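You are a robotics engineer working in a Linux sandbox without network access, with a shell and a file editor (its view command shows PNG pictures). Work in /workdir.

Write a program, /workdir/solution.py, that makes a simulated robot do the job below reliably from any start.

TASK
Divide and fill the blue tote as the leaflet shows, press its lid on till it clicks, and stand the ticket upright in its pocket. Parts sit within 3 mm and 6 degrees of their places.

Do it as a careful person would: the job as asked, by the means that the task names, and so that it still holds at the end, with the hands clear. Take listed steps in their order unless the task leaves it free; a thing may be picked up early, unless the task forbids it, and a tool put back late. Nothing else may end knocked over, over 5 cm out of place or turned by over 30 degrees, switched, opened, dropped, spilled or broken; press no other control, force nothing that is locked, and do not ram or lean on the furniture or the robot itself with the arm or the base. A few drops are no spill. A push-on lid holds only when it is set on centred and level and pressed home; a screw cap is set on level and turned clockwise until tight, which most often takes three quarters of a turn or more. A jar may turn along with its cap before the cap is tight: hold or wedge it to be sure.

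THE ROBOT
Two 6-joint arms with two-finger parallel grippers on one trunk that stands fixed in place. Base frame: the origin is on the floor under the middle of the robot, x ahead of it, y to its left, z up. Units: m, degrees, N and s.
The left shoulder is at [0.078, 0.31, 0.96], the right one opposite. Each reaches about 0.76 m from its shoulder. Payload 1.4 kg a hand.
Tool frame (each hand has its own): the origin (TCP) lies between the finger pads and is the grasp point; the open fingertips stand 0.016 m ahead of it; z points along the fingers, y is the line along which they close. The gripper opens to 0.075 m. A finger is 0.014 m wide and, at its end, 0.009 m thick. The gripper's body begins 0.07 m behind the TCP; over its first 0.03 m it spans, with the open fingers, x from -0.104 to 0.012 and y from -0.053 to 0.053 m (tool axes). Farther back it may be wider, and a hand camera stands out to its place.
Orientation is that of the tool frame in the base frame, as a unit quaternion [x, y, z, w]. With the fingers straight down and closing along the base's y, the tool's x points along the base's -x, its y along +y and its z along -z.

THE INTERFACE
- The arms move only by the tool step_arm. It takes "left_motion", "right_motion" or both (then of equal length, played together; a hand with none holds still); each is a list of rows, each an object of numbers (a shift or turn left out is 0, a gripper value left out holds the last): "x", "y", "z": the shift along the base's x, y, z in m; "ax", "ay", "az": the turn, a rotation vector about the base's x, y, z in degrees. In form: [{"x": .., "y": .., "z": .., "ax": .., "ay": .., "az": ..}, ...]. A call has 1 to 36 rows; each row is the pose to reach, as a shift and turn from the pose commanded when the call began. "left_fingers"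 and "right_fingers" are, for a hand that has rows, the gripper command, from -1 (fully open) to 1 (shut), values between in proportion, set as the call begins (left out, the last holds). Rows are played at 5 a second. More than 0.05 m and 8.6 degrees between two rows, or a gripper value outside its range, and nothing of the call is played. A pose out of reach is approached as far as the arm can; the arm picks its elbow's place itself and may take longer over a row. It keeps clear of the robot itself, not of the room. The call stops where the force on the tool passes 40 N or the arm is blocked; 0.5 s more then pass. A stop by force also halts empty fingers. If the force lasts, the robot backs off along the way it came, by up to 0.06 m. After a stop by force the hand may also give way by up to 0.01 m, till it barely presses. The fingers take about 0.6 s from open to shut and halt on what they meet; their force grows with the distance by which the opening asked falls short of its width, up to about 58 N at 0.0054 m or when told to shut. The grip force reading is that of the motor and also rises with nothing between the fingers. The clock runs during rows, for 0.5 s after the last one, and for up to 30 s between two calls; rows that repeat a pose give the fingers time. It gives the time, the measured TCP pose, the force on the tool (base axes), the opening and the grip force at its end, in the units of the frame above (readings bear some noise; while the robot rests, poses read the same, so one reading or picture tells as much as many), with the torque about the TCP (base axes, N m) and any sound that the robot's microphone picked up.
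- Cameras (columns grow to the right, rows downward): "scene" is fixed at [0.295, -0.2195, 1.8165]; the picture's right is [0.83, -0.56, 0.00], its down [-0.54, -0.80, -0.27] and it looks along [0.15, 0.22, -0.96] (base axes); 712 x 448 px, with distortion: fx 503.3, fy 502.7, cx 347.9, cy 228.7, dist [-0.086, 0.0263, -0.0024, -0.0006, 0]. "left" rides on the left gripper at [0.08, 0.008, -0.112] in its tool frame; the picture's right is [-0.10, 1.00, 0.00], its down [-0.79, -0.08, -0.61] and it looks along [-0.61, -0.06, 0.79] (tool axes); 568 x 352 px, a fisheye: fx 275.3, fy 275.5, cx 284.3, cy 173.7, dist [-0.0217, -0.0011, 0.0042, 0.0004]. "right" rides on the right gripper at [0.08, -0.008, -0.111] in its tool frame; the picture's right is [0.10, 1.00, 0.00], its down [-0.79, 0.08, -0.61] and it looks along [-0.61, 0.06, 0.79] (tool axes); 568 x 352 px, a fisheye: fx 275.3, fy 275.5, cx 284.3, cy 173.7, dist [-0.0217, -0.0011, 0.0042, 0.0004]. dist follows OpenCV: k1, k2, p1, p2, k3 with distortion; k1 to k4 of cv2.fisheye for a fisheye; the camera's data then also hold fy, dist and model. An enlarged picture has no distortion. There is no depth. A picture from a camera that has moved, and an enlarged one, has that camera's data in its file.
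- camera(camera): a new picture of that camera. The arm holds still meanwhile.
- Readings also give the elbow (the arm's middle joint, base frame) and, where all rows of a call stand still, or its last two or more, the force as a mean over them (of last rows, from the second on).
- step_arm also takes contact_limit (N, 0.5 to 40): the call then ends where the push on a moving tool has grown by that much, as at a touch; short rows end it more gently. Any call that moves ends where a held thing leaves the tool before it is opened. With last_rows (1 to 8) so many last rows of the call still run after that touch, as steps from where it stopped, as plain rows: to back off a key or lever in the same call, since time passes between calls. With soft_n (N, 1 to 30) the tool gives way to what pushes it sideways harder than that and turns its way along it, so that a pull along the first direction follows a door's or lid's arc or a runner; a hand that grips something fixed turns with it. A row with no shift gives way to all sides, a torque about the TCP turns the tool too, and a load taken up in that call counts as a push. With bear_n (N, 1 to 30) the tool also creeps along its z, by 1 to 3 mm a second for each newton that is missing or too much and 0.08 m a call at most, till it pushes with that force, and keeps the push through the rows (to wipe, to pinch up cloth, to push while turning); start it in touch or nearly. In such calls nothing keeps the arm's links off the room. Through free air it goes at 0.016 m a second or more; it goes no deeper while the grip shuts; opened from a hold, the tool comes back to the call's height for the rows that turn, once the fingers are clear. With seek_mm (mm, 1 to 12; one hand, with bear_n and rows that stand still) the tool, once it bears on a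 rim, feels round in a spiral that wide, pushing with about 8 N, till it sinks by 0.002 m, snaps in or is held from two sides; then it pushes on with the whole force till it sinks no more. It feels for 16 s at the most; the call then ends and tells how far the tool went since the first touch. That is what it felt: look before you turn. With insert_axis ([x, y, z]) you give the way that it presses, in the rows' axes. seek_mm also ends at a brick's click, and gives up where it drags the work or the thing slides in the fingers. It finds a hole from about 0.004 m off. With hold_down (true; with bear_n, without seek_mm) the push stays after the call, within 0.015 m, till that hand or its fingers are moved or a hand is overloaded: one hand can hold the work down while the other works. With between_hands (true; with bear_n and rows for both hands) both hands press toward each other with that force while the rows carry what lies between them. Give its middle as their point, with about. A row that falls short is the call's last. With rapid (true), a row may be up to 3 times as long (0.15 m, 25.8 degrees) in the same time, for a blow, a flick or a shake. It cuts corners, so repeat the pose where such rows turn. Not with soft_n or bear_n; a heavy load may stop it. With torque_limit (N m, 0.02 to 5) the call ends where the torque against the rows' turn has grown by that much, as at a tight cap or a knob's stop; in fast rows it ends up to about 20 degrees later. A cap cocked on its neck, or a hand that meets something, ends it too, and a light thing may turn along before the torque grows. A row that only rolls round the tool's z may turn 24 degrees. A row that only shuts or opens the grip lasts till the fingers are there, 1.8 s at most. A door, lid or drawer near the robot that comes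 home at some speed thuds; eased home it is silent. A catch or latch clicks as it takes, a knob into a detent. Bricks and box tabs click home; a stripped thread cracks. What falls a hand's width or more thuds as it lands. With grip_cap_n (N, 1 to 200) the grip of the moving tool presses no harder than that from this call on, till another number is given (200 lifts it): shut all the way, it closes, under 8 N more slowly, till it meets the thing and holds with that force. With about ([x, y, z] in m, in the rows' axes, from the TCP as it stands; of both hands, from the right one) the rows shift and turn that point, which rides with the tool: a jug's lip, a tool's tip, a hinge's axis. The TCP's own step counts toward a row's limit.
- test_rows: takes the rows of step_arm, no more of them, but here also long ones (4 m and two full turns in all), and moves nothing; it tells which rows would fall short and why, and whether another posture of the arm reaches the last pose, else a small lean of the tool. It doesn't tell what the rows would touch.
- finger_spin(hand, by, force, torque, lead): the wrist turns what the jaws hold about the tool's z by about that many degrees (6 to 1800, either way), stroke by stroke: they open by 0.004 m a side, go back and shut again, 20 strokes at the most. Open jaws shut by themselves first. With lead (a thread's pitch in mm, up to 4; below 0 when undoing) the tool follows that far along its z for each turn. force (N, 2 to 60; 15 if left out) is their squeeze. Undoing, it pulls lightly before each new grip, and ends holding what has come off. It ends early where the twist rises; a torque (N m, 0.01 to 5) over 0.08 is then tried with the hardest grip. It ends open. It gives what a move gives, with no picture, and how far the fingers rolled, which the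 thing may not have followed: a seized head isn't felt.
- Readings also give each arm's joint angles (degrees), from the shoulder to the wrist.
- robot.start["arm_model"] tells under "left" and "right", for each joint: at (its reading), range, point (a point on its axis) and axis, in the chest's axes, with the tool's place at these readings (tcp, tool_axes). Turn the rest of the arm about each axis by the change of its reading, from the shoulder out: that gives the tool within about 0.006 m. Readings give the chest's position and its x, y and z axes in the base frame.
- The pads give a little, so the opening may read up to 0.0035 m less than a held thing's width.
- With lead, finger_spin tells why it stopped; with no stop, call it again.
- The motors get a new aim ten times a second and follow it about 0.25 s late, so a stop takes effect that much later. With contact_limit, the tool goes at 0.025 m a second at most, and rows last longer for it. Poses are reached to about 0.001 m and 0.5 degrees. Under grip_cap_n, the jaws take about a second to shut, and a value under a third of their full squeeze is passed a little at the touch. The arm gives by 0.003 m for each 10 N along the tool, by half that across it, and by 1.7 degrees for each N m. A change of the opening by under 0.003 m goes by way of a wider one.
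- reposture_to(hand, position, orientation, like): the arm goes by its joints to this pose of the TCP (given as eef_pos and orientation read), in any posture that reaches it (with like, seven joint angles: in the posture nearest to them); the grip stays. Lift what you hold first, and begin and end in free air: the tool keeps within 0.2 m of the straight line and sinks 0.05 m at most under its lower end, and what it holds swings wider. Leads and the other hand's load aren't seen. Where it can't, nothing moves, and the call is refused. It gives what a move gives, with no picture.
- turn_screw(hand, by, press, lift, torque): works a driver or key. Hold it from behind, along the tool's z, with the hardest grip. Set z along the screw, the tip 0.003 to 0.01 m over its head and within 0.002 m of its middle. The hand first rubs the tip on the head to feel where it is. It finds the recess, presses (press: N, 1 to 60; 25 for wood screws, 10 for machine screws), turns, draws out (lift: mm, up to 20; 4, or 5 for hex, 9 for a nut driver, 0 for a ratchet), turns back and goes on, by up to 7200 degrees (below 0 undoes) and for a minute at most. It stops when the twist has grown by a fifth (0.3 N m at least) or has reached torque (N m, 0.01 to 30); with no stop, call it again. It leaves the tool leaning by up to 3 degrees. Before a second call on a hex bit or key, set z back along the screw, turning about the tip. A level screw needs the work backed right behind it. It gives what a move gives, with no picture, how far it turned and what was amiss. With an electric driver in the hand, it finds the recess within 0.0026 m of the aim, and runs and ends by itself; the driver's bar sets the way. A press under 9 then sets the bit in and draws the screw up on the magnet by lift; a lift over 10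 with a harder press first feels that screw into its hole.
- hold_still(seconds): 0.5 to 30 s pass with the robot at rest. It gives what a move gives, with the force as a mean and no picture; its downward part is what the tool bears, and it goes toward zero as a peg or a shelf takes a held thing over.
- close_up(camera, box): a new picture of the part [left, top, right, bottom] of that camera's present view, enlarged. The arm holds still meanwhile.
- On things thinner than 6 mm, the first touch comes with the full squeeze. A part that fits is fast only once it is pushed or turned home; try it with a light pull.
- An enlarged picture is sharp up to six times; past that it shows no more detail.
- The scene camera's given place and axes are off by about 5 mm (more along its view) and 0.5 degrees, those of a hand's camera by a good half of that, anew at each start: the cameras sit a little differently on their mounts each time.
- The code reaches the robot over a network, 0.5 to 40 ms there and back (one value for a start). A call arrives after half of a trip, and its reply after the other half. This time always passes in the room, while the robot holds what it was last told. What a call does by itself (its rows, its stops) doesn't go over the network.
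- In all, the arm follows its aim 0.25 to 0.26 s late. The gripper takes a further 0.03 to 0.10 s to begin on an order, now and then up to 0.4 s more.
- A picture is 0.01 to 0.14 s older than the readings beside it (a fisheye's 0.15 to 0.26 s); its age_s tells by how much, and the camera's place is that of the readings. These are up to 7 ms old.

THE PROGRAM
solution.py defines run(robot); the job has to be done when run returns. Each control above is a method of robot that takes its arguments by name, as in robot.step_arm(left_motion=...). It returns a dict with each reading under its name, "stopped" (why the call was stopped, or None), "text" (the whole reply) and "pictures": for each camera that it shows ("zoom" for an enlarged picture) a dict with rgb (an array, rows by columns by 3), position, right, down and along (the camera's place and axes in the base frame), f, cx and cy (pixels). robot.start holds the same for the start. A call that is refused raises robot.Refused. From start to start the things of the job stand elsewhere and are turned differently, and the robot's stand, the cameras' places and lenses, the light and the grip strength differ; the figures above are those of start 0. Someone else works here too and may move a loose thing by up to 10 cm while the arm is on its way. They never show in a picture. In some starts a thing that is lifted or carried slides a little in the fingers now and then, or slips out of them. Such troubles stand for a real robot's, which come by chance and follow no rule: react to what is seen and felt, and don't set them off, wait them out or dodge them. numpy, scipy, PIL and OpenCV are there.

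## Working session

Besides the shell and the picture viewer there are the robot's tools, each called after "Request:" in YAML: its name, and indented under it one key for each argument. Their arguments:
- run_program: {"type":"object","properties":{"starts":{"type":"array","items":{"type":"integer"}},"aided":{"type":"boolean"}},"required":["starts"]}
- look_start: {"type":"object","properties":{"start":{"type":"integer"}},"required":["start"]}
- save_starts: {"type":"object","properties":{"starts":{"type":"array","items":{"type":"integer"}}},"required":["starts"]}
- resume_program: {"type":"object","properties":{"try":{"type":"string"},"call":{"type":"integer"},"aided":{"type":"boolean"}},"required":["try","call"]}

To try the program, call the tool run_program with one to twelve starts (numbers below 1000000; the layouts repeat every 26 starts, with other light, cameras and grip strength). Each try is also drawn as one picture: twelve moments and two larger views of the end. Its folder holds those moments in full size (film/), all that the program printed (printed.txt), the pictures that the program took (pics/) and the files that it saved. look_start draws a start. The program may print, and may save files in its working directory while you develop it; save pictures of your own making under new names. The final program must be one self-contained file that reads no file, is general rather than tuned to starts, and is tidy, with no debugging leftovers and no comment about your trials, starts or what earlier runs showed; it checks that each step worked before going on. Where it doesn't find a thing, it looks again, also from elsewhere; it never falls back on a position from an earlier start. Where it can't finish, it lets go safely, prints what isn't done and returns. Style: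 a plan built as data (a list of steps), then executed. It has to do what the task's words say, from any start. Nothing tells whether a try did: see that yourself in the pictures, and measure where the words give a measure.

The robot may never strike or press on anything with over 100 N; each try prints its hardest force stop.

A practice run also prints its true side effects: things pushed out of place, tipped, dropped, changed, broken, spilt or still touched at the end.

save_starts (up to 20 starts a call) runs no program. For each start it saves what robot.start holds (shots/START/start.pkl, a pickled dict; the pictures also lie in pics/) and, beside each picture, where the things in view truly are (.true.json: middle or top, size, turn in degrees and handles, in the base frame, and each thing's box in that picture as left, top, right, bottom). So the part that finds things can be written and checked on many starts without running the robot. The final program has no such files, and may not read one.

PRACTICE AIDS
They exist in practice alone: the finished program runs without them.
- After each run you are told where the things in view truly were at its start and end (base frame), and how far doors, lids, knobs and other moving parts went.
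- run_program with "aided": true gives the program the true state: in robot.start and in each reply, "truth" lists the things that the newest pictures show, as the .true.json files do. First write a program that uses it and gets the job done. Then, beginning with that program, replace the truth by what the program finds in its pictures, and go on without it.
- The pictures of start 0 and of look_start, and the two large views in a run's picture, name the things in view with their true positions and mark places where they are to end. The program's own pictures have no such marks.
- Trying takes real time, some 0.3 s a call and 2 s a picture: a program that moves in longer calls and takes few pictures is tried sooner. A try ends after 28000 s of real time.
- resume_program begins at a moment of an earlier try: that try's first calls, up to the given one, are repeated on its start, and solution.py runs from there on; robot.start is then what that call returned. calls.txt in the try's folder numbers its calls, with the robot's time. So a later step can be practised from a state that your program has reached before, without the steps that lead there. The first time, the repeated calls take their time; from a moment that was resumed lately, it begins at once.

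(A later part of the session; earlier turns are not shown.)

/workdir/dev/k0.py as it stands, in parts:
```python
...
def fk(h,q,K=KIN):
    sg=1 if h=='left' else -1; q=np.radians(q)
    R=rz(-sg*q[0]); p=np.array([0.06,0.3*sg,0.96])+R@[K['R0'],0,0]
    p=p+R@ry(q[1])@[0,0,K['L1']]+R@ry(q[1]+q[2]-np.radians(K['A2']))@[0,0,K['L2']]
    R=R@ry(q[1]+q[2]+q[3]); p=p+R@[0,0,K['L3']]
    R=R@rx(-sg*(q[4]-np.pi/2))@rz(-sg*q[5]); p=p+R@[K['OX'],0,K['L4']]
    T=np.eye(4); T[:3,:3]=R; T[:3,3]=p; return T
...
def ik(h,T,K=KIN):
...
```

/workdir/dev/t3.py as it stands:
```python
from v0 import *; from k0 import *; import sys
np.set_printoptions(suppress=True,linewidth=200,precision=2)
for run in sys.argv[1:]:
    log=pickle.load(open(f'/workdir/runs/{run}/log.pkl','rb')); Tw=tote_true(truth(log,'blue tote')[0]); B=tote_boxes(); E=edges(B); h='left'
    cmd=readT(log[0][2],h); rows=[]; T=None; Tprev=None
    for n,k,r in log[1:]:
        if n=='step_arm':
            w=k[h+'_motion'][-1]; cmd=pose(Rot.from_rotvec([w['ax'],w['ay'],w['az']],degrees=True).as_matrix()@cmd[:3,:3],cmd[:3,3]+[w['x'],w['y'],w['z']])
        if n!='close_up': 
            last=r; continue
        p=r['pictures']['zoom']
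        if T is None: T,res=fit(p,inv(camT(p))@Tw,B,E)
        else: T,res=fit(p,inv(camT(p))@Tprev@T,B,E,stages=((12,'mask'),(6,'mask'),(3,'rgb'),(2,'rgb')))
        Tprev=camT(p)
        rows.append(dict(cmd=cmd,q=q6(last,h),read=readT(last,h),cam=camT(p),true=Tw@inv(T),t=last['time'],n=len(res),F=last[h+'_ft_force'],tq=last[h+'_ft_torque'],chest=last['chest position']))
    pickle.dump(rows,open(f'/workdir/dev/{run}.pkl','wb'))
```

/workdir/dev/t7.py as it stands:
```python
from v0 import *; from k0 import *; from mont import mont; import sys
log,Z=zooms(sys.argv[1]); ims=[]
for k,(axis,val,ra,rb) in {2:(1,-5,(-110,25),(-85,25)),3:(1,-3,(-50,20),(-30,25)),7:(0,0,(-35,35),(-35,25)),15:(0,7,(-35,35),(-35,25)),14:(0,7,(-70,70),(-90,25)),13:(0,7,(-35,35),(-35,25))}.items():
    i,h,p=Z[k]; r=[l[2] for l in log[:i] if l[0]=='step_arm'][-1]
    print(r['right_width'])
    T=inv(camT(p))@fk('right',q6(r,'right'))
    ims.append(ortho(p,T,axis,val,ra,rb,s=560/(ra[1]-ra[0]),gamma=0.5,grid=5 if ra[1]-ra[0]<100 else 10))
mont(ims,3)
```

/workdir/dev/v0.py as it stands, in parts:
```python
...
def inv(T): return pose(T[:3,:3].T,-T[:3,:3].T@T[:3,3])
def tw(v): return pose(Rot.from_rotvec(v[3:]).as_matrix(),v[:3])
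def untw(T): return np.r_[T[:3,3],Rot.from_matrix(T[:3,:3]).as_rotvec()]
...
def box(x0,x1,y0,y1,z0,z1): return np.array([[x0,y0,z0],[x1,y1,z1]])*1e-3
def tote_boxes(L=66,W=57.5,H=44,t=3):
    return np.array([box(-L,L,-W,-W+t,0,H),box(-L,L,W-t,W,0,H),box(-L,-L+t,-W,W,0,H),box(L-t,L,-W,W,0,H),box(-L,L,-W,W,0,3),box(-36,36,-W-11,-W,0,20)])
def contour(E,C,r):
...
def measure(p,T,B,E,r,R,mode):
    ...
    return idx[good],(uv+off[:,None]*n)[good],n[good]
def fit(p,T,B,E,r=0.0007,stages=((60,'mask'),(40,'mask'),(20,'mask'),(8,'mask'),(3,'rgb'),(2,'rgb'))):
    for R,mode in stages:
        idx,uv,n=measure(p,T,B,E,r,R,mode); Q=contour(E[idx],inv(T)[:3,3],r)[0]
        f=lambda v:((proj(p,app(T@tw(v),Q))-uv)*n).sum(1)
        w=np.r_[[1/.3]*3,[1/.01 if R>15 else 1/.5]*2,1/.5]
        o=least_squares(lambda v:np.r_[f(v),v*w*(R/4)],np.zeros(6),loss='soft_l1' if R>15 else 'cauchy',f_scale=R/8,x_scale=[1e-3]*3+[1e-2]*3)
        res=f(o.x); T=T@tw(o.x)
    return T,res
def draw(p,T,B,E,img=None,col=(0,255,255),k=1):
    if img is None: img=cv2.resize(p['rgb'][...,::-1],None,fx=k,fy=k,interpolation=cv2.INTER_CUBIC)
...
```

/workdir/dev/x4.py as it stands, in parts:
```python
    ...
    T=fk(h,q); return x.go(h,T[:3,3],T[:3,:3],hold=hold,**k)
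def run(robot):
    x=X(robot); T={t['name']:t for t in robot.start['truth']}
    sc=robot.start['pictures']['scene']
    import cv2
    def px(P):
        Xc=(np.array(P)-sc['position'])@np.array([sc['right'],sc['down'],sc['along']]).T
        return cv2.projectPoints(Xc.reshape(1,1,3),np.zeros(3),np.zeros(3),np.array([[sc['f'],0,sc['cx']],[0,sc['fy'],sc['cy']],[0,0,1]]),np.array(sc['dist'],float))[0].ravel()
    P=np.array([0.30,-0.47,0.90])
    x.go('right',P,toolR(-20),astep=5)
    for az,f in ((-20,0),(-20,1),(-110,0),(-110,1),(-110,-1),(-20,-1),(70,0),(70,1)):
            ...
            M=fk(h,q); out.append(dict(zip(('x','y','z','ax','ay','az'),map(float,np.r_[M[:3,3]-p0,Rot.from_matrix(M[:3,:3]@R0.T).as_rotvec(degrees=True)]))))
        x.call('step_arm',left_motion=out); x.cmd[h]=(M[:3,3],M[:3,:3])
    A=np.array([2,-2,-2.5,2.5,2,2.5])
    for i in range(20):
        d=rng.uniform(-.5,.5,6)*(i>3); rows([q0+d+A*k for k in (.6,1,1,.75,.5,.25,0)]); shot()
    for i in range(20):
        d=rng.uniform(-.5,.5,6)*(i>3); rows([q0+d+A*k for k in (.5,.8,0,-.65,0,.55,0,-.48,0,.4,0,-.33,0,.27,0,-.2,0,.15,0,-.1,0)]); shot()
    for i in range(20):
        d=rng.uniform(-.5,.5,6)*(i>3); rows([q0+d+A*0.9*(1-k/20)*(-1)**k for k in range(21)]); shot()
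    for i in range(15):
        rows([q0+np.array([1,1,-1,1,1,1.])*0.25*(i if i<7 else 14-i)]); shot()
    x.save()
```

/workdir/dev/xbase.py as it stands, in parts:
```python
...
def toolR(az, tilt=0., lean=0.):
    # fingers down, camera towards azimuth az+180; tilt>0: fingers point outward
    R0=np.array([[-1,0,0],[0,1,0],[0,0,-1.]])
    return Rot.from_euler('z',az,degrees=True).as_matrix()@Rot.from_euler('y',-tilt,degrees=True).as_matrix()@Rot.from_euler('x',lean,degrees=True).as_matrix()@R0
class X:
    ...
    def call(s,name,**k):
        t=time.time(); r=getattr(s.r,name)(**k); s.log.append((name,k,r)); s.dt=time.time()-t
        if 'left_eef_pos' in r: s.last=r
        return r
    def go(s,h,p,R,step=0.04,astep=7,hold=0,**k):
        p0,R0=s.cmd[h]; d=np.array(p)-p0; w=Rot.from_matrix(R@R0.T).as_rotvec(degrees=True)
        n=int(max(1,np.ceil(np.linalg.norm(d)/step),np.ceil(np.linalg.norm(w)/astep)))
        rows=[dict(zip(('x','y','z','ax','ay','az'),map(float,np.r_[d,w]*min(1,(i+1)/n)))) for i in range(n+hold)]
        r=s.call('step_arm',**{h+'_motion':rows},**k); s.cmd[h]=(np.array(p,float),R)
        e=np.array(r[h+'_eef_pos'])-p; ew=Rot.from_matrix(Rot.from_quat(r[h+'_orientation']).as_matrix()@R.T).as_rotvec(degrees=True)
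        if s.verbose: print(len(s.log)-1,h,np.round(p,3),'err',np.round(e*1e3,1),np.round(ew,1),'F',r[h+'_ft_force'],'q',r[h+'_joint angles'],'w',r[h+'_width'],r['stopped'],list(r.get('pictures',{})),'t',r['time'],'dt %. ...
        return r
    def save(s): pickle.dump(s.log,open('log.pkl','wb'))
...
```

View /tmp/m.png

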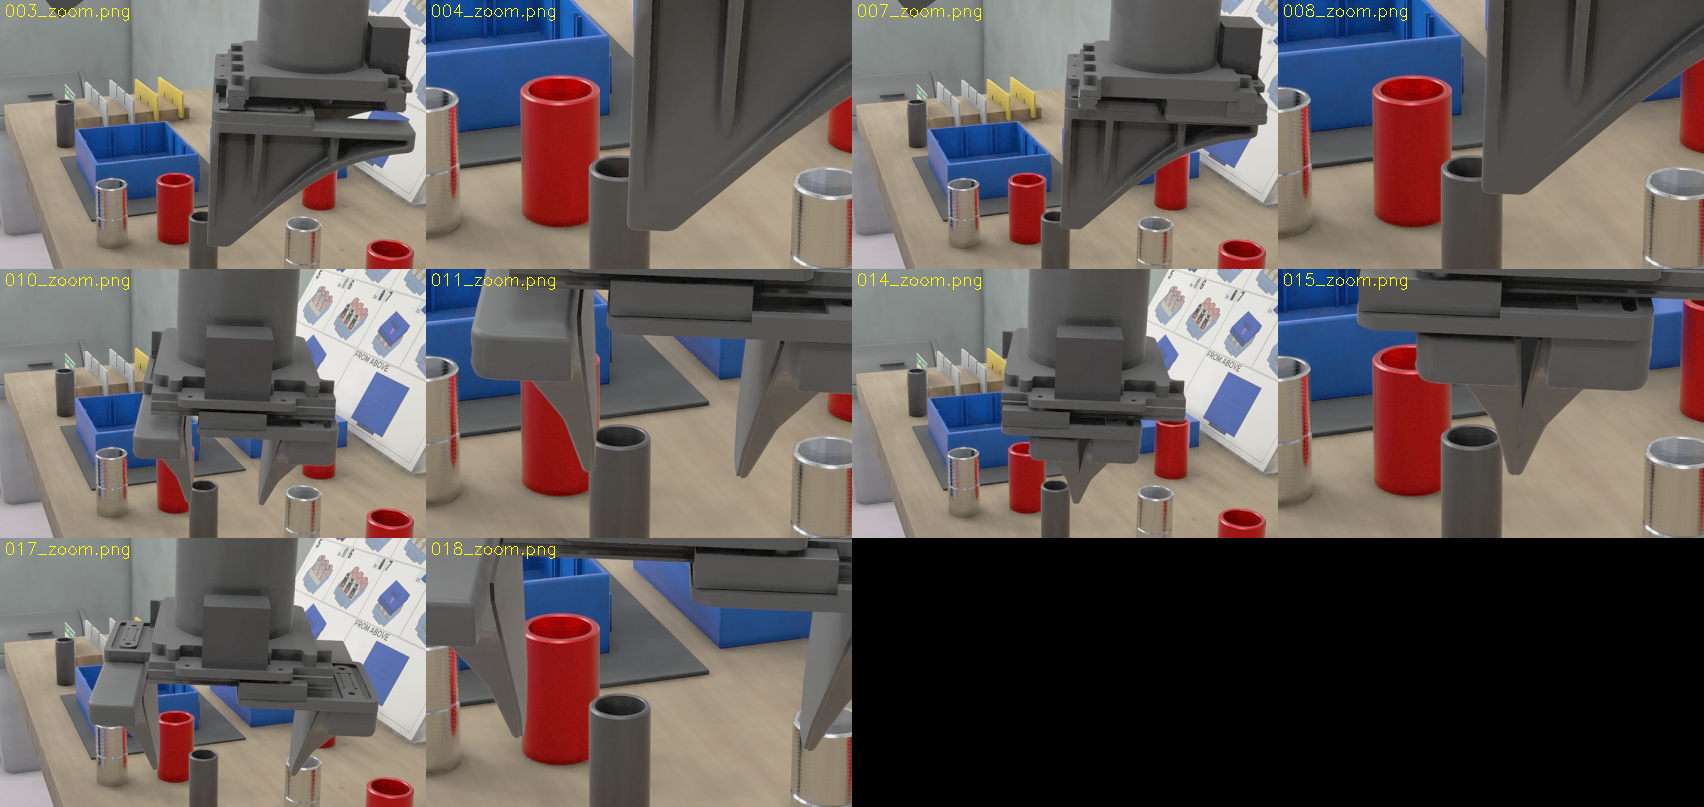

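```bash
cd /workdir; cat >> dev/xbase.py <<'E'
def run(robot):
    x=X(robot)
    try: main(x,robot)
    finally: x.save()
E
sed -i 's/^def run(robot):/def main(x,robot):/; s/    x=X(robot); T=/    T=/; s/A\*0.9\*(1-k/A*0.55*(1-k/' dev/x4.py; cat dev/xbase.py dev/k0.py dev/x4.py > solution.py
```

```text
(no output)
```

Request:
run_program:
  starts: [14]
  aided: true

```text
start 14: the program ran to its end; ended at 375 s after 268 calls; force stops 0; side effects: none; picture: runs/009_start14/film.png
truly, at the start (base frame, m): blue tote middle [0.372, -0.007, 0.765], turned 89.0 degrees; long divider middle [0.372, 0.239, 0.765], turned -87.0 degrees; short divider middle [0.448, 0.243, 0.765], turned -87.0 degrees; long divider middle [0.41, 0.241, 0.765], turned -87.0 degrees; short divider middle [0.486, 0.245, 0.765], turned -87.0 degrees; blacked spacer tube middle [0.311, 0.14, 0.77], turned -178.0 degrees; blacked spacer tube middle [0.364, -0.26, 0.77], turned 132.0 degrees; blacked spacer tube middle [0.569, -0.312, 0.77], turned 119.0 degrees; grooved chrome ferrule middle [0.657, -0.237, 0.77], turned -59.0 degrees; grooved chrome ferrule middle [0.305, -0.162, 0.77], turned 143.0 degrees; grooved chrome ferrule middle [0.438, -0.3, 0.77], turned 68.0 degrees; anodised grip sleeve middle [0.481, -0.363, 0.77], turned -178.0 degrees; anodised grip sleeve middle [0.537, -0.14, 0.77], turned 5.0 degrees; anodised grip sleeve middle [0.366, -0.17, 0.77], turned 155.0 degrees; batch ticket middle [0.334, 0.238, 0.768], turned -87.0 degrees; tote lid middle [0.544, -0.01, 0.767], turned -90.0 degrees
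truly, at the end (base frame, m): blue tote middle [0.372, -0.007, 0.765], turned 89.0 degrees; long divider middle [0.372, 0.239, 0.765], turned -87.0 degrees; short divider middle [0.448, 0.243, 0.765], turned -87.0 degrees; long divider middle [0.41, 0.241, 0.765], turned -87.0 degrees; short divider middle [0.486, 0.245, 0.765], turned -87.0 degrees; blacked spacer tube middle [0.311, 0.14, 0.77], turned -178.0 degrees; blacked spacer tube middle [0.364, -0.26, 0.77], turned 132.0 degrees; blacked spacer tube middle [0.569, -0.312, 0.77], turned 119.0 degrees; grooved chrome ferrule middle [0.657, -0.237, 0.77], turned -59.0 degrees; grooved chrome ferrule middle [0.305, -0.162, 0.77], turned 143.0 degrees; grooved chrome ferrule middle [0.438, -0.3, 0.77], turned 68.0 degrees; anodised grip sleeve middle [0.481, -0.363, 0.77], turned -178.0 degrees; anodised grip sleeve middle [0.537, -0.14, 0.77], turned 5.0 degrees; anodised grip sleeve middle [0.366, -0.17, 0.77], turned 155.0 degrees; batch ticket middle [0.334, 0.238, 0.768], turned -87.0 degrees; tote lid middle [0.544, -0.01, 0.767], turned -90.0 degrees
```

```bash
cd /workdir/dev; d=$(ls -d ../runs/*|tail -1); python3 t7.py $d
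```

```text
0.0
0.0
0.0001
0.0
0.0
0.0379
```

View /tmp/m.png

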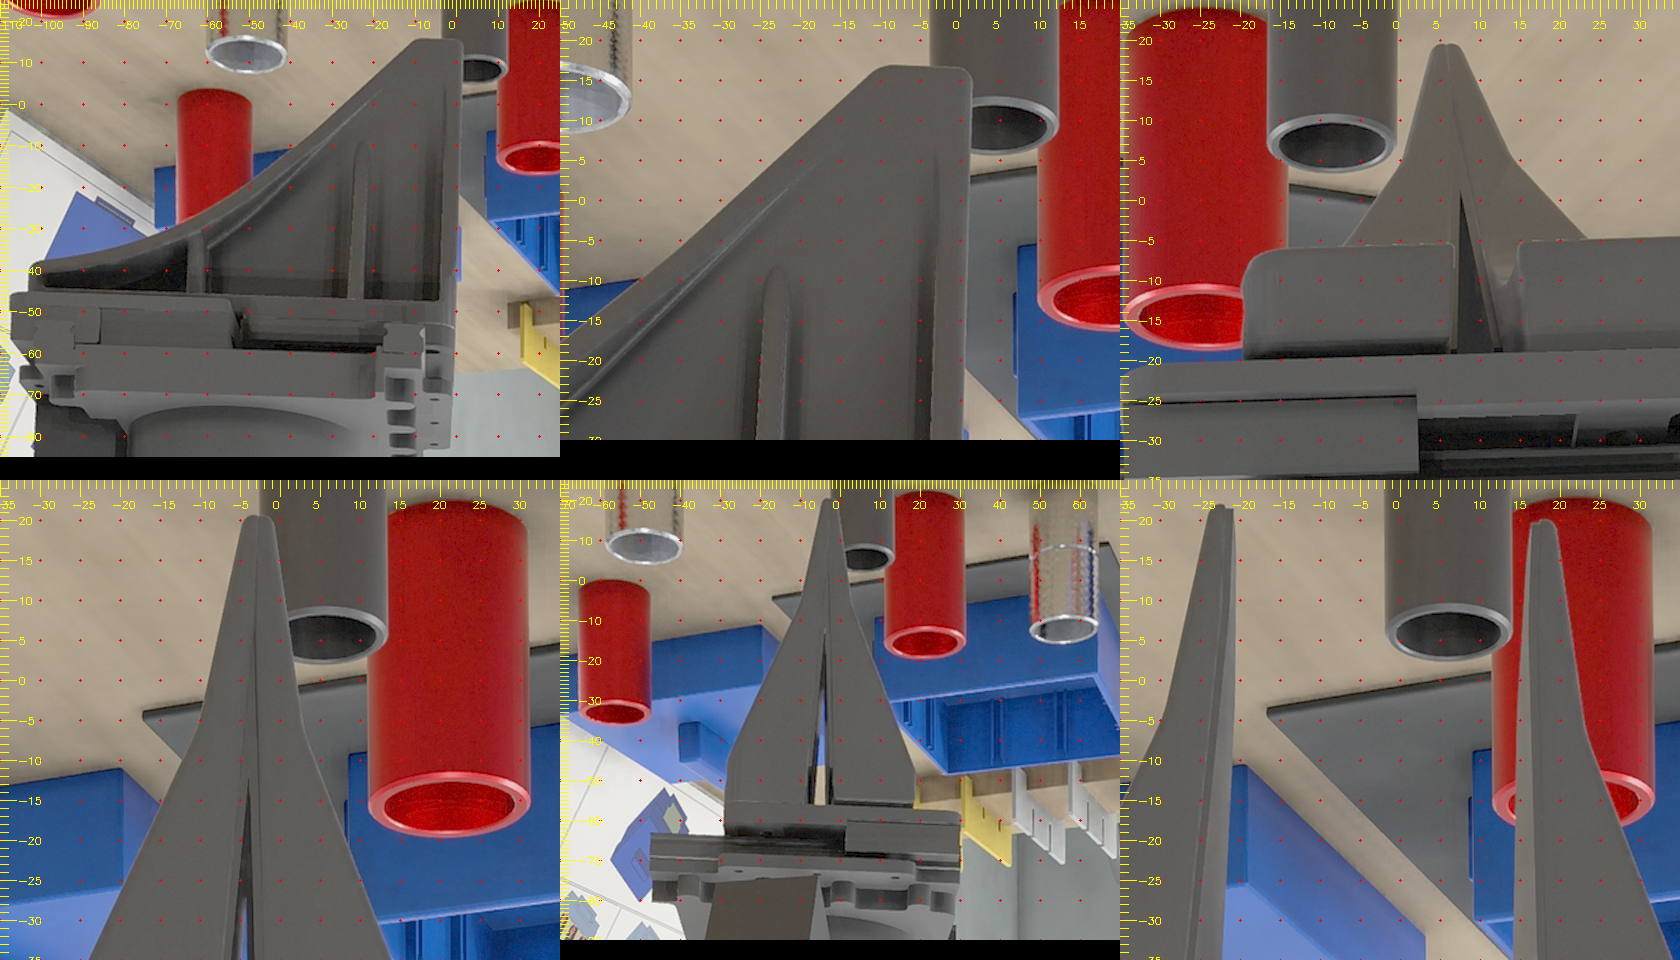

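```bash
cd /workdir/dev; python3 - <<'E'
import re
s=open('v0.py').read()
s=s.replace("box(-36,36,-W-11,-W,0,20)])","box(-37,37,-62.5,-W,0,22),box(-37,-33,-68,-W,0,22),box(33,37,-68,-W,0,22),box(-37,-27,-68,-65.5,0,22),box(27,37,-68,-65.5,0,22),box(-37,37,-68,-65.5,0,8),box(-37,37,-68,-W,0,3)])").replace("r=0.0007","r=0.00085")
s=s.replace("    return T,res\ndef draw","    return T,res\ndef draw").replace("idx,uv,n=measure(p,T,B,E,r,R,mode)","idx,uv,n=measure(p,T,B,E,r,R,mode if R>2 else 'all')")
open('v0.py','w').write(s)
s=open('t3.py').read()
s=s.replace("if n=='step_arm':","if n=='step_arm' and h+'_motion' in k:").replace("        p=r['pictures']['zoom']\n","        p=r['pictures']['zoom']\n        if k['camera']!=h: continue\n").replace("(3,'rgb'),(2,'rgb')","(3,'rgb'),(2,'rgb'),(2,'rgb')")
open('t3.py','w').write(s)
E
python3 t3.py 009_start14; cat > t8.py <<'E'
from v0 import *; from k0 import *
np.set_printoptions(suppress=True,linewidth=200,precision=2)
R=pickle.load(open('009_start14.pkl','rb')); h='left'
Tm=[inv(r['read'])@r['cam'] for r in R]; Tm=Tm[0]@tw(np.mean([untw(inv(Tm[0])@t) for t in Tm],0))
qc=np.array([ik(h,r['cmd']) for r in R]);  q=np.array([r['q'] for r in R]); qt=np.array([ik(h,r['true']@inv(Tm)) for r in R])
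e=np.array([((r['true']@inv(Tm))[:3,3]-r['cmd'][:3,3])*1e3 for r in R]); er=np.array([(fk(h,r['q'])[:3,3]-r['cmd'][:3,3])*1e3 for r in R])
print('dt',np.diff([r['t'] for r in R]))
for a,b in ((1,4),(4,20),(21,24),(24,40),(41,44),(44,60),(60,75)):
    print(a,b,'read-cmd',(q-qc)[a:b].mean(0),(q-qc)[a:b].std(0),'true-read',(qt-q)[a:b].mean(0),(qt-q)[a:b].std(0)); print('      tcp true-cmd',e[a:b].mean(0),e[a:b].std(0),'read-cmd',er[a:b].mean(0),er[a:b].std(0))
for i in range(60,75): print(qc[i]-qc[60],(q-qc)[i],(qt-q)[i])
E
python3 t8.py
```

```text
dt [2.9 3.  3.9 2.9 3.  3.  2.9 3.  2.9 2.9 3.  2.9 2.9 3.  2.9 2.9 2.9 3.  2.9 5.8 5.7 5.7 5.8 6.8 6.5 5.7 5.8 5.7 5.8 5.7 6.6 5.7 5.7 5.8 6.6 5.8 5.7 5.8 5.7 5.7 6.5 5.8 5.7 5.7 5.8 5.7 5.7 5.8 5.7
 5.8 6.5 6.6 5.7 5.7 6.5 6.5 6.5 6.5 5.8 1.7 1.7 1.7 1.8 1.7 1.7 1.8 1.7 1.7 1.9 2.5 1.7 1.8 1.7 1.7]
1 4 read-cmd [ 0.26 -1.    1.03 -0.58  0.63  0.64] [0.12 0.08 1.26 0.87 0.05 0.05] true-read [ 0.37 -0.8   1.56  0.18  2.01  0.38] [0.02 0.01 0.04 0.02 0.04 0.03]
      tcp true-cmd [-4.06  6.35  2.81] [1.02 1.85 4.83] read-cmd [-0.95 -0.11  3.1 ] [1.04 1.92 4.81]
4 20 read-cmd [ 0.15 -1.29  2.46 -1.89  0.55  0.48] [0.08 0.21 0.26 0.21 0.14 0.18] true-read [ 0.34 -0.88  1.62  0.12  2.    0.35] [0.04 0.09 0.16 0.12 0.03 0.04]
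      tcp true-cmd [-3.83  7.44 -0.84] [0.44 0.5  1.04] read-cmd [-0.87  0.83 -0.9 ] [0.38 0.51 1.13]
21 24 read-cmd [-0.01 -0.7   3.   -2.41  0.03  0.01] [0.05 0.08 0.14 0.08 0.05 0.05] true-read [ 0.14 -0.74  1.54  0.15  1.91  0.33] [0.05 0.01 0.02 0.04 0.02 0.02]
      tcp true-cmd [-3.94  9.36 -8.26] [0.3  0.38 1.16] read-cmd [-1.85  1.83 -7.67] [0.35 0.6  1.16]
24 40 read-cmd [-0.03 -0.33  0.76 -0.33 -0.    0.03] [0.08 0.16 0.5  0.47 0.07 0.09] true-read [ 0.15 -0.77  1.53  0.17  1.92  0.31] [0.06 0.04 0.05 0.03 0.04 0.03]
      tcp true-cmd [-3.02  8.66 -0.99] [0.64 0.86 2.47] read-cmd [-1.    1.19 -0.67] [0.74 0.7  2.3 ]
41 44 read-cmd [-0.04  0.14 -0.4   0.52  0.03 -0.09] [0.09 0.12 0.16 0.05 0.05 0.05] true-read [ 0.19 -0.79  1.6   0.1   1.9   0.32] [0.06 0.02 0.01 0.06 0.04 0.01]
      tcp true-cmd [-2.41  7.9   0.26] [0.99 0.64 0.71] read-cmd [-0.15  0.76  0.77] [1.12 0.1  0.93]
44 60 read-cmd [-0.07  0.14 -0.34  0.38 -0.01 -0.01] [0.07 0.17 0.45 0.37 0.06 0.12] true-read [ 0.19 -0.77  1.56  0.17  1.9   0.28] [0.08 0.05 0.05 0.04 0.04 0.03]
      tcp true-cmd [-2.19  7.81  0.02] [0.81 0.51 1.63] read-cmd [0.13 0.57 0.47] [0.57 0.58 1.55]
60 75 read-cmd [-0.14 -0.48  1.11 -0.75 -0.17 -0.1 ] [0.19 0.55 0.23 0.23 0.38 0.39] true-read [ 0.15 -0.87  1.73  0.04  1.92  0.3 ] [0.17 0.14 0.22 0.17 0.08 0.07]
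      tcp true-cmd [-2.45  8.84 -1.42] [1.68 1.3  3.48] read-cmd [-0.37  1.27 -1.09] [0.91 0.94 3.38]
[0. 0. 0. 0. 0. 0.] [-0.17 -0.2   1.   -0.51 -0.04 -0.23] [ 0.09 -0.79  1.64  0.09  1.85  0.26]
[ 0.25  0.25 -0.25  0.25  0.25  0.25] [-0.32 -0.45  1.25 -0.76 -0.29 -0.38] [ 0.02 -0.77  1.6   0.13  1.86  0.21]
[ 0.5  0.5 -0.5  0.5  0.5  0.5] [-0.37 -0.7   1.2  -0.61 -0.44 -0.63] [ 0.02 -0.74  1.52  0.2   1.81  0.23]
[ 0.75  0.75 -0.75  0.75  0.75  0.75] [-0.42 -0.85  1.15 -0.76 -0.69 -0.38] [ 0.04 -0.77  1.52  0.23  1.88  0.21]
[ 1.  1. -1.  1.  1.  1.] [-0.27 -1.1   1.4  -0.91 -0.44 -0.33] [ 0.01 -0.75  1.52  0.21  1.86  0.28]
[ 1.25  1.25 -1.25  1.25  1.25  1.25] [-0.22 -0.85  1.05 -0.76 -0.39 -0.58] [-0.02 -0.8   1.57  0.14  1.85  0.31]
[ 1.5  1.5 -1.5  1.5  1.5  1.5] [-0.27 -1.1   1.3  -1.01 -0.64 -0.53] [-0.03 -0.76  1.52  0.19  1.85  0.21]
[ 1.75  1.75 -1.75  1.75  1.75  1.75] [-0.32 -1.25  1.55 -1.16 -0.59 -0.38] [-0.01 -1.02  1.96 -0.15  1.87  0.29]
[ 1.5  1.5 -1.5  1.5  1.5  1.5] [-0.17 -1.    1.3  -0.91 -0.34 -0.13] [ 0.09 -1.01  1.95 -0.15  1.87  0.3 ]
[ 1.25  1.25 -1.25  1.25  1.25  1.25] [-0.02 -0.55  1.15 -1.06 -0.19  0.12] [ 0.21 -1.08  2.09 -0.21  2.    0.31]
[ 1.  1. -1.  1.  1.  1.] [ 0.03 -0.3   1.   -0.81  0.06  0.27] [ 0.39 -1.09  2.07 -0.21  1.97  0.4 ]
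[ 0.75  0.75 -0.75  0.75  0.75  0.75] [ 0.08 -0.05  0.85 -0.56  0.11  0.42] [ 0.36 -1.07  2.08 -0.24  2.04  0.41]
[ 0.5  0.5 -0.5  0.5  0.5  0.5] [ 0.13  0.2   0.6  -0.31  0.36  0.57] [ 0.32 -0.86  1.68  0.07  2.    0.36]
[ 0.25  0.25 -0.25  0.25  0.25  0.25] [ 0.18  0.35  0.95 -0.46  0.61  0.42] [ 0.4  -0.75  1.64  0.12  2.    0.36]
[-0.  0.  0.  0. -0. -0.] [ 0.03  0.6   0.9  -0.61  0.26  0.27] [ 0.4  -0.73  1.51  0.18  2.06  0.39]
```

```bash
cd /workdir; cat > dev/x5.py <<'E'
def main(x,robot):
    T={t['name']:t for t in robot.start['truth']}
    c=np.array(T['blue tote']['centre']); h='left'; yaw=T['blue tote']['yaw']
    def say(t,r): print(t,r['time'],r[h+'_eef_pos'],r[h+'_width'],r[h+'_grip_force'],r[h+'_ft_force'],r['stopped'],[k for k in r if 'sound' in k or 'heard' in k])
    def shot(): x.call('close_up',camera=h,box=[130,0,438,260])
    x.go('right',[0.28,-0.35,1.0],toolR(0),astep=5)
    a=np.radians(yaw); c=c+0.0055*np.array([-np.sin(a),np.cos(a),0])
    def wall(yaw,z): a=np.radians(yaw); return np.array([c[0]+0.056*-np.sin(a),c[1]+0.056*np.cos(a),z])
    x.go(h,wall(yaw,0.88),toolR(yaw),astep=5,left_fingers=0)
    say('down',x.go(h,wall(yaw,0.785),toolR(yaw),step=0.02))
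    say('shut',x.go(h,wall(yaw,0.785),toolR(yaw),hold=4,left_fingers=1)); shot()
    say('lift',x.go(h,wall(yaw,0.815),toolR(yaw),step=0.01)); shot()
    for y in np.linspace(yaw,-92,4)[1:]: r=x.go(h,wall(y,0.815),toolR(y),astep=4)
    say('turned',r); shot()
    c=c+[-0.03,0.045,0]
    x.go(h,wall(y,0.815),toolR(y),step=0.01)
    r=x.go(h,wall(y,0.77),toolR(y),step=0.005,contact_limit=6); say('set',r); print(r['text'][:300])
    x.cmd[h]=(np.array(r[h+'_eef_pos']),toolR(y))
    say('open',x.go(h,x.cmd[h][0],toolR(y),hold=3,left_fingers=0))
    say('up',x.go(h,wall(y,0.9),toolR(y))); print(x.cmd[h][0])
    d=[t for t in robot.start['truth'] if t['name']=='long divider'][0]; p=np.array(d['centre']); y=d['yaw']
    x.go(h,[p[0],p[1],0.88],toolR(y)); shot()
    say('down',x.go(h,[p[0],p[1],0.785],toolR(y),step=0.02)); shot()
    say('shut',x.go(h,[p[0],p[1],0.785],toolR(y),hold=4,left_fingers=1)); shot()
    say('lift',x.go(h,[p[0],p[1],0.87],toolR(y),step=0.01)); shot()
    x.call('close_up',camera=h,box=[230,0,340,150])
    x.go('right',[0.36,-0.02,0.93],toolR(70,35),astep=5)
    x.go(h,[0.42,0.17,0.88],toolR(0),astep=5); shot(); x.call('close_up',camera='right',box=[184,50,384,250])
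E
cat dev/xbase.py dev/k0.py dev/x5.py > solution.py
```

```text
(no output)
```

Request:
run_program:
  starts: [2]
  aided: true

```text
start 2: the program ran to its end; ended at 36 s after 28 calls; force stops 0; side effects: pt long0 is still touched; picture: runs/010_start2/film.png
truly, at the start (base frame, m): blue tote middle [0.372, 0.063, 0.765], turned -3.0 degrees; long divider middle [0.355, 0.266, 0.765], turned -95.0 degrees; short divider middle [0.431, 0.258, 0.765], turned -95.0 degrees; long divider middle [0.393, 0.262, 0.765], turned -95.0 degrees; short divider middle [0.469, 0.255, 0.765], turned -95.0 degrees; blacked spacer tube middle [0.399, -0.188, 0.77], turned 169.0 degrees; blacked spacer tube middle [0.388, -0.099, 0.77], turned 46.0 degrees; blacked spacer tube middle [0.333, -0.132, 0.77], turned 115.0 degrees; grooved chrome ferrule middle [0.405, -0.358, 0.77], turned 140.0 degrees; grooved chrome ferrule middle [0.342, -0.367, 0.77], turned 125.0 degrees; grooved chrome ferrule middle [0.299, -0.285, 0.77], turned 142.0 degrees; anodised grip sleeve middle [0.457, -0.172, 0.77], turned 98.0 degrees; anodised grip sleeve middle [0.32, -0.211, 0.77], turned 78.0 degrees; anodised grip sleeve middle [0.61, -0.228, 0.77], turned 177.0 degrees; batch ticket middle [0.318, 0.269, 0.768], turned -95.0 degrees; tote lid middle [0.543, 0.039, 0.767], turned -178.0 degrees
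truly, at the end (base frame, m): blue tote middle [0.341, 0.116, 0.765], turned -90.0 degrees; long divider middle [0.424, 0.175, 0.856], turned 1.0 degrees; short divider middle [0.431, 0.26, 0.765], turned -94.0 degrees; long divider middle [0.393, 0.263, 0.765], turned -93.0 degrees; short divider middle [0.469, 0.258, 0.765], turned -93.0 degrees; blacked spacer tube middle [0.399, -0.188, 0.77], turned 169.0 degrees; blacked spacer tube middle [0.388, -0.099, 0.77], turned 46.0 degrees; blacked spacer tube middle [0.333, -0.132, 0.77], turned 115.0 degrees; grooved chrome ferrule middle [0.405, -0.358, 0.77], turned 140.0 degrees; grooved chrome ferrule middle [0.342, -0.367, 0.77], turned 125.0 degrees; grooved chrome ferrule middle [0.299, -0.285, 0.77], turned 142.0 degrees; anodised grip sleeve middle [0.457, -0.172, 0.77], turned 98.0 degrees; anodised grip sleeve middle [0.32, -0.211, 0.77], turned 78.0 degrees; anodised grip sleeve middle [0.61, -0.228, 0.77], turned 177.0 degrees; batch ticket middle [0.317, 0.267, 0.768], turned -93.0 degrees; tote lid middle [0.543, 0.039, 0.767], turned -178.0 degrees
down 4.4 [0.3781, 0.1219, 0.7913] 0.0381 0.1 [0.6, -1.9, 0.9] None []
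shut 6.2 [0.3772, 0.1219, 0.79] 0.0021 53.3 [-2.7, 1.2, 2.9] None []
lift 7.3 [0.368, 0.1263, 0.8025] 0.0021 54.3 [-0.4, 0.1, -3.9] None []
turned 13.9 [0.4297, 0.0688, 0.8164] 0.0021 53.6 [2.7, -1.3, -0.9] None []
set 17.9 [0.4013, 0.1065, 0.7921] 0.0021 54.2 [-0.7, -0.8, 1.1] stopped in row 9 (left hand): the force on the tool changed by as much as was asked; the commanded pose now lies on the row's line, as far along as the tool got []
time: 17.9
left_eef_pos: [0.4013, 0.1065, 0.7921]
left_orientation: [0.718, 0.696, 0.002, 0.011]
left_ft_force: [-0.7, -0.8, 1.1]
left_ft_torque: [-0.16, 0.13, -0.02]
left_width: 0.0021
left_grip_force: 54.2
left_joint angles: [34.9, 40.6, 0.0, 93.6, 44.5, 90.0, -56.9]
left_elbow: [0.2178, 0.1892, 1
open 19.6 [0.4015, 0.1067, 0.7921] 0.0369 0.1 [0.4, 0.0, -0.1] None []
up 20.8 [0.3946, 0.1117, 0.8928] 0.0369 0.1 [0.6, -1.0, -2.5] None []
[0.39825373 0.11153809 0.9       ]
down 23.9 [0.3576, 0.2664, 0.7914] 0.0369 0.0 [-0.5, -0.9, 1.9] None []
shut 25.8 [0.3579, 0.2662, 0.7898] 0.0015 54.3 [-0.4, -1.3, 2.2] None []
lift 28.2 [0.3526, 0.2666, 0.8653] 0.0015 53.4 [0.5, -0.1, -2.6] None []
```

```bash
cd /workdir; ls; ls dev runs; cat dev/xbase.py dev/k0.py
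```

```text
dev
pics
runs
shots
solution.py
start0
dev:
006_start18.pkl
006_start2.pkl
009_start14.pkl
k0.py
leaf.py
mont.py
plot.py
t1.py
t2.py
t3.py
t4.py
t5.py
t6.py
t7.py
t8.py
toteviews.pkl
v0.py
x1.py
x2.py
x3.py
x4.py
x5.py
xbase.py

runs:
003_start0
004_start18
005_start18
006_start18
006_start2
007_start14
008_start14
009_start14
010_start2
import numpy as np, pickle, time
from scipy.spatial.transform import Rotation as Rot
def toolR(az, tilt=0., lean=0.):
    # fingers down, camera towards azimuth az+180; tilt>0: fingers point outward
    R0=np.array([[-1,0,0],[0,1,0],[0,0,-1.]])
    return Rot.from_euler('z',az,degrees=True).as_matrix()@Rot.from_euler('y',-tilt,degrees=True).as_matrix()@Rot.from_euler('x',lean,degrees=True).as_matrix()@R0
class X:
    verbose=False
    def __init__(s,robot):
        s.r=robot; s.last=robot.start; s.log=[('start',{},robot.start)]
        s.cmd={h:(np.array(robot.start[h+'_eef_pos']),Rot.from_quat(robot.start[h+'_orientation']).as_matrix()) for h in('left','right')}
    def call(s,name,**k):
        t=time.time(); r=getattr(s.r,name)(**k); s.log.append((name,k,r)); s.dt=time.time()-t
        if 'left_eef_pos' in r: s.last=r
        return r
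    def go(s,h,p,R,step=0.04,astep=7,hold=0,**k):
        p0,R0=s.cmd[h]; d=np.array(p)-p0; w=Rot.from_matrix(R@R0.T).as_rotvec(degrees=True)
        n=int(max(1,np.ceil(np.linalg.norm(d)/step),np.ceil(np.linalg.norm(w)/astep)))
        rows=[dict(zip(('x','y','z','ax','ay','az'),map(float,np.r_[d,w]*min(1,(i+1)/n)))) for i in range(n+hold)]
        r=s.call('step_arm',**{h+'_motion':rows},**k); s.cmd[h]=(np.array(p,float),R)
        e=np.array(r[h+'_eef_pos'])-p; ew=Rot.from_matrix(Rot.from_quat(r[h+'_orientation']).as_matrix()@R.T).as_rotvec(degrees=True)
        if s.verbose: print(len(s.log)-1,h,np.round(p,3),'err',np.round(e*1e3,1),np.round(ew,1),'F',r[h+'_ft_force'],'q',r[h+'_joint angles'],'w',r[h+'_width'],r['stopped'],list(r.get('pictures',{})),'t',r['time'],'dt %.1f'%s.dt)
        return r
    def save(s): pickle.dump(s.log,open('log.pkl','wb'))
def fish(p,P):
    Xc=(np.atleast_2d(P)-p['position'])@np.array([p['right'],p['down'],p['along']]).T
    r=np.hypot(Xc[:,0],Xc[:,1])+1e-12; th=np.arctan2(r,Xc[:,2]); k=p['dist']
    td=th*(1+k[0]*th**2+k[1]*th**4+k[2]*th**6+k[3]*th**8)
    return np.c_[p['cx']+p['f']*td*Xc[:,0]/r,p['cy']+p['fy']*td*Xc[:,1]/r]
def zoom(x,h,P,half):
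    p=x.pic[h]; uv=fish(p,P)[0]
    box=[int(max(0,uv[0]-half)),int(max(0,uv[1]-half)),int(min(568,uv[0]+half)),int(min(352,uv[1]+half))]
    return x.call('close_up',camera=h,box=box)
def snap(x,h):
    if not hasattr(x,'pic'): x.pic={}
    x.pic[h]=x.call('camera',camera=h)['pictures'][h]
def run(robot):
    x=X(robot)
    try: main(x,robot)
    finally: x.save()
import numpy as np
from scipy.spatial.transform import Rotation as Rot
KIN=dict(L1=0.264,L2=0.25224,A2=13.76,L3=0.074,L4=0.166,OX=0.0446,R0=0.02)
def ry(a): c,s=np.cos(a),np.sin(a); return np.array([[c,0,s],[0,1,0],[-s,0,c]])
def rz(a): c,s=np.cos(a),np.sin(a); return np.array([[c,-s,0],[s,c,0],[0,0,1]])
def rx(a): c,s=np.cos(a),np.sin(a); return np.array([[1,0,0],[0,c,-s],[0,s,c]])
def fk(h,q,K=KIN):
    sg=1 if h=='left' else -1; q=np.radians(q)
    R=rz(-sg*q[0]); p=np.array([0.06,0.3*sg,0.96])+R@[K['R0'],0,0]
    p=p+R@ry(q[1])@[0,0,K['L1']]+R@ry(q[1]+q[2]-np.radians(K['A2']))@[0,0,K['L2']]
    R=R@ry(q[1]+q[2]+q[3]); p=p+R@[0,0,K['L3']]
    R=R@rx(-sg*(q[4]-np.pi/2))@rz(-sg*q[5]); p=p+R@[K['OX'],0,K['L4']]
    T=np.eye(4); T[:3,:3]=R; T[:3,3]=p; return T
def q6(r,h): q=r[h+'_joint angles']; return np.array([q[0],q[1],q[3],q[4],q[5],q[6]])
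def readT(r,h):
    T=np.eye(4); T[:3,:3]=Rot.from_quat(r[h+'_orientation']).as_matrix(); T[:3,3]=r[h+'_eef_pos']; return T
def ik(h,T,K=KIN):
    sg=1 if h=='left' else -1; R=T[:3,:3]
    W=T[:3,3]-R@[K['OX'],0,K['L4']]-[0.06,0.3*sg,0.96]; a=np.arctan2(W[1],W[0]); M=rz(-a)@R
    s=np.arctan2(M[0,2],M[2,2])%(2*np.pi); b=-np.arcsin(M[1,2]); N=(ry(s)@rx(b)).T@M; c=np.arctan2(N[1,0],N[0,0])
    x=np.hypot(W[0],W[1])-K['R0']-K['L3']*np.sin(s); z=W[2]-K['L3']*np.cos(s)
    e=np.arccos(np.clip((x*x+z*z-K['L1']**2-K['L2']**2)/(2*K['L1']*K['L2']),-1,1))
    q2=np.arctan2(x,z)-np.arctan2(K['L2']*np.sin(e),K['L1']+K['L2']*np.cos(e)); q3=e+np.radians(K['A2'])
    return np.degrees([-sg*a,q2,q3,s-q2-q3,np.pi/2-sg*b,-sg*c])
```

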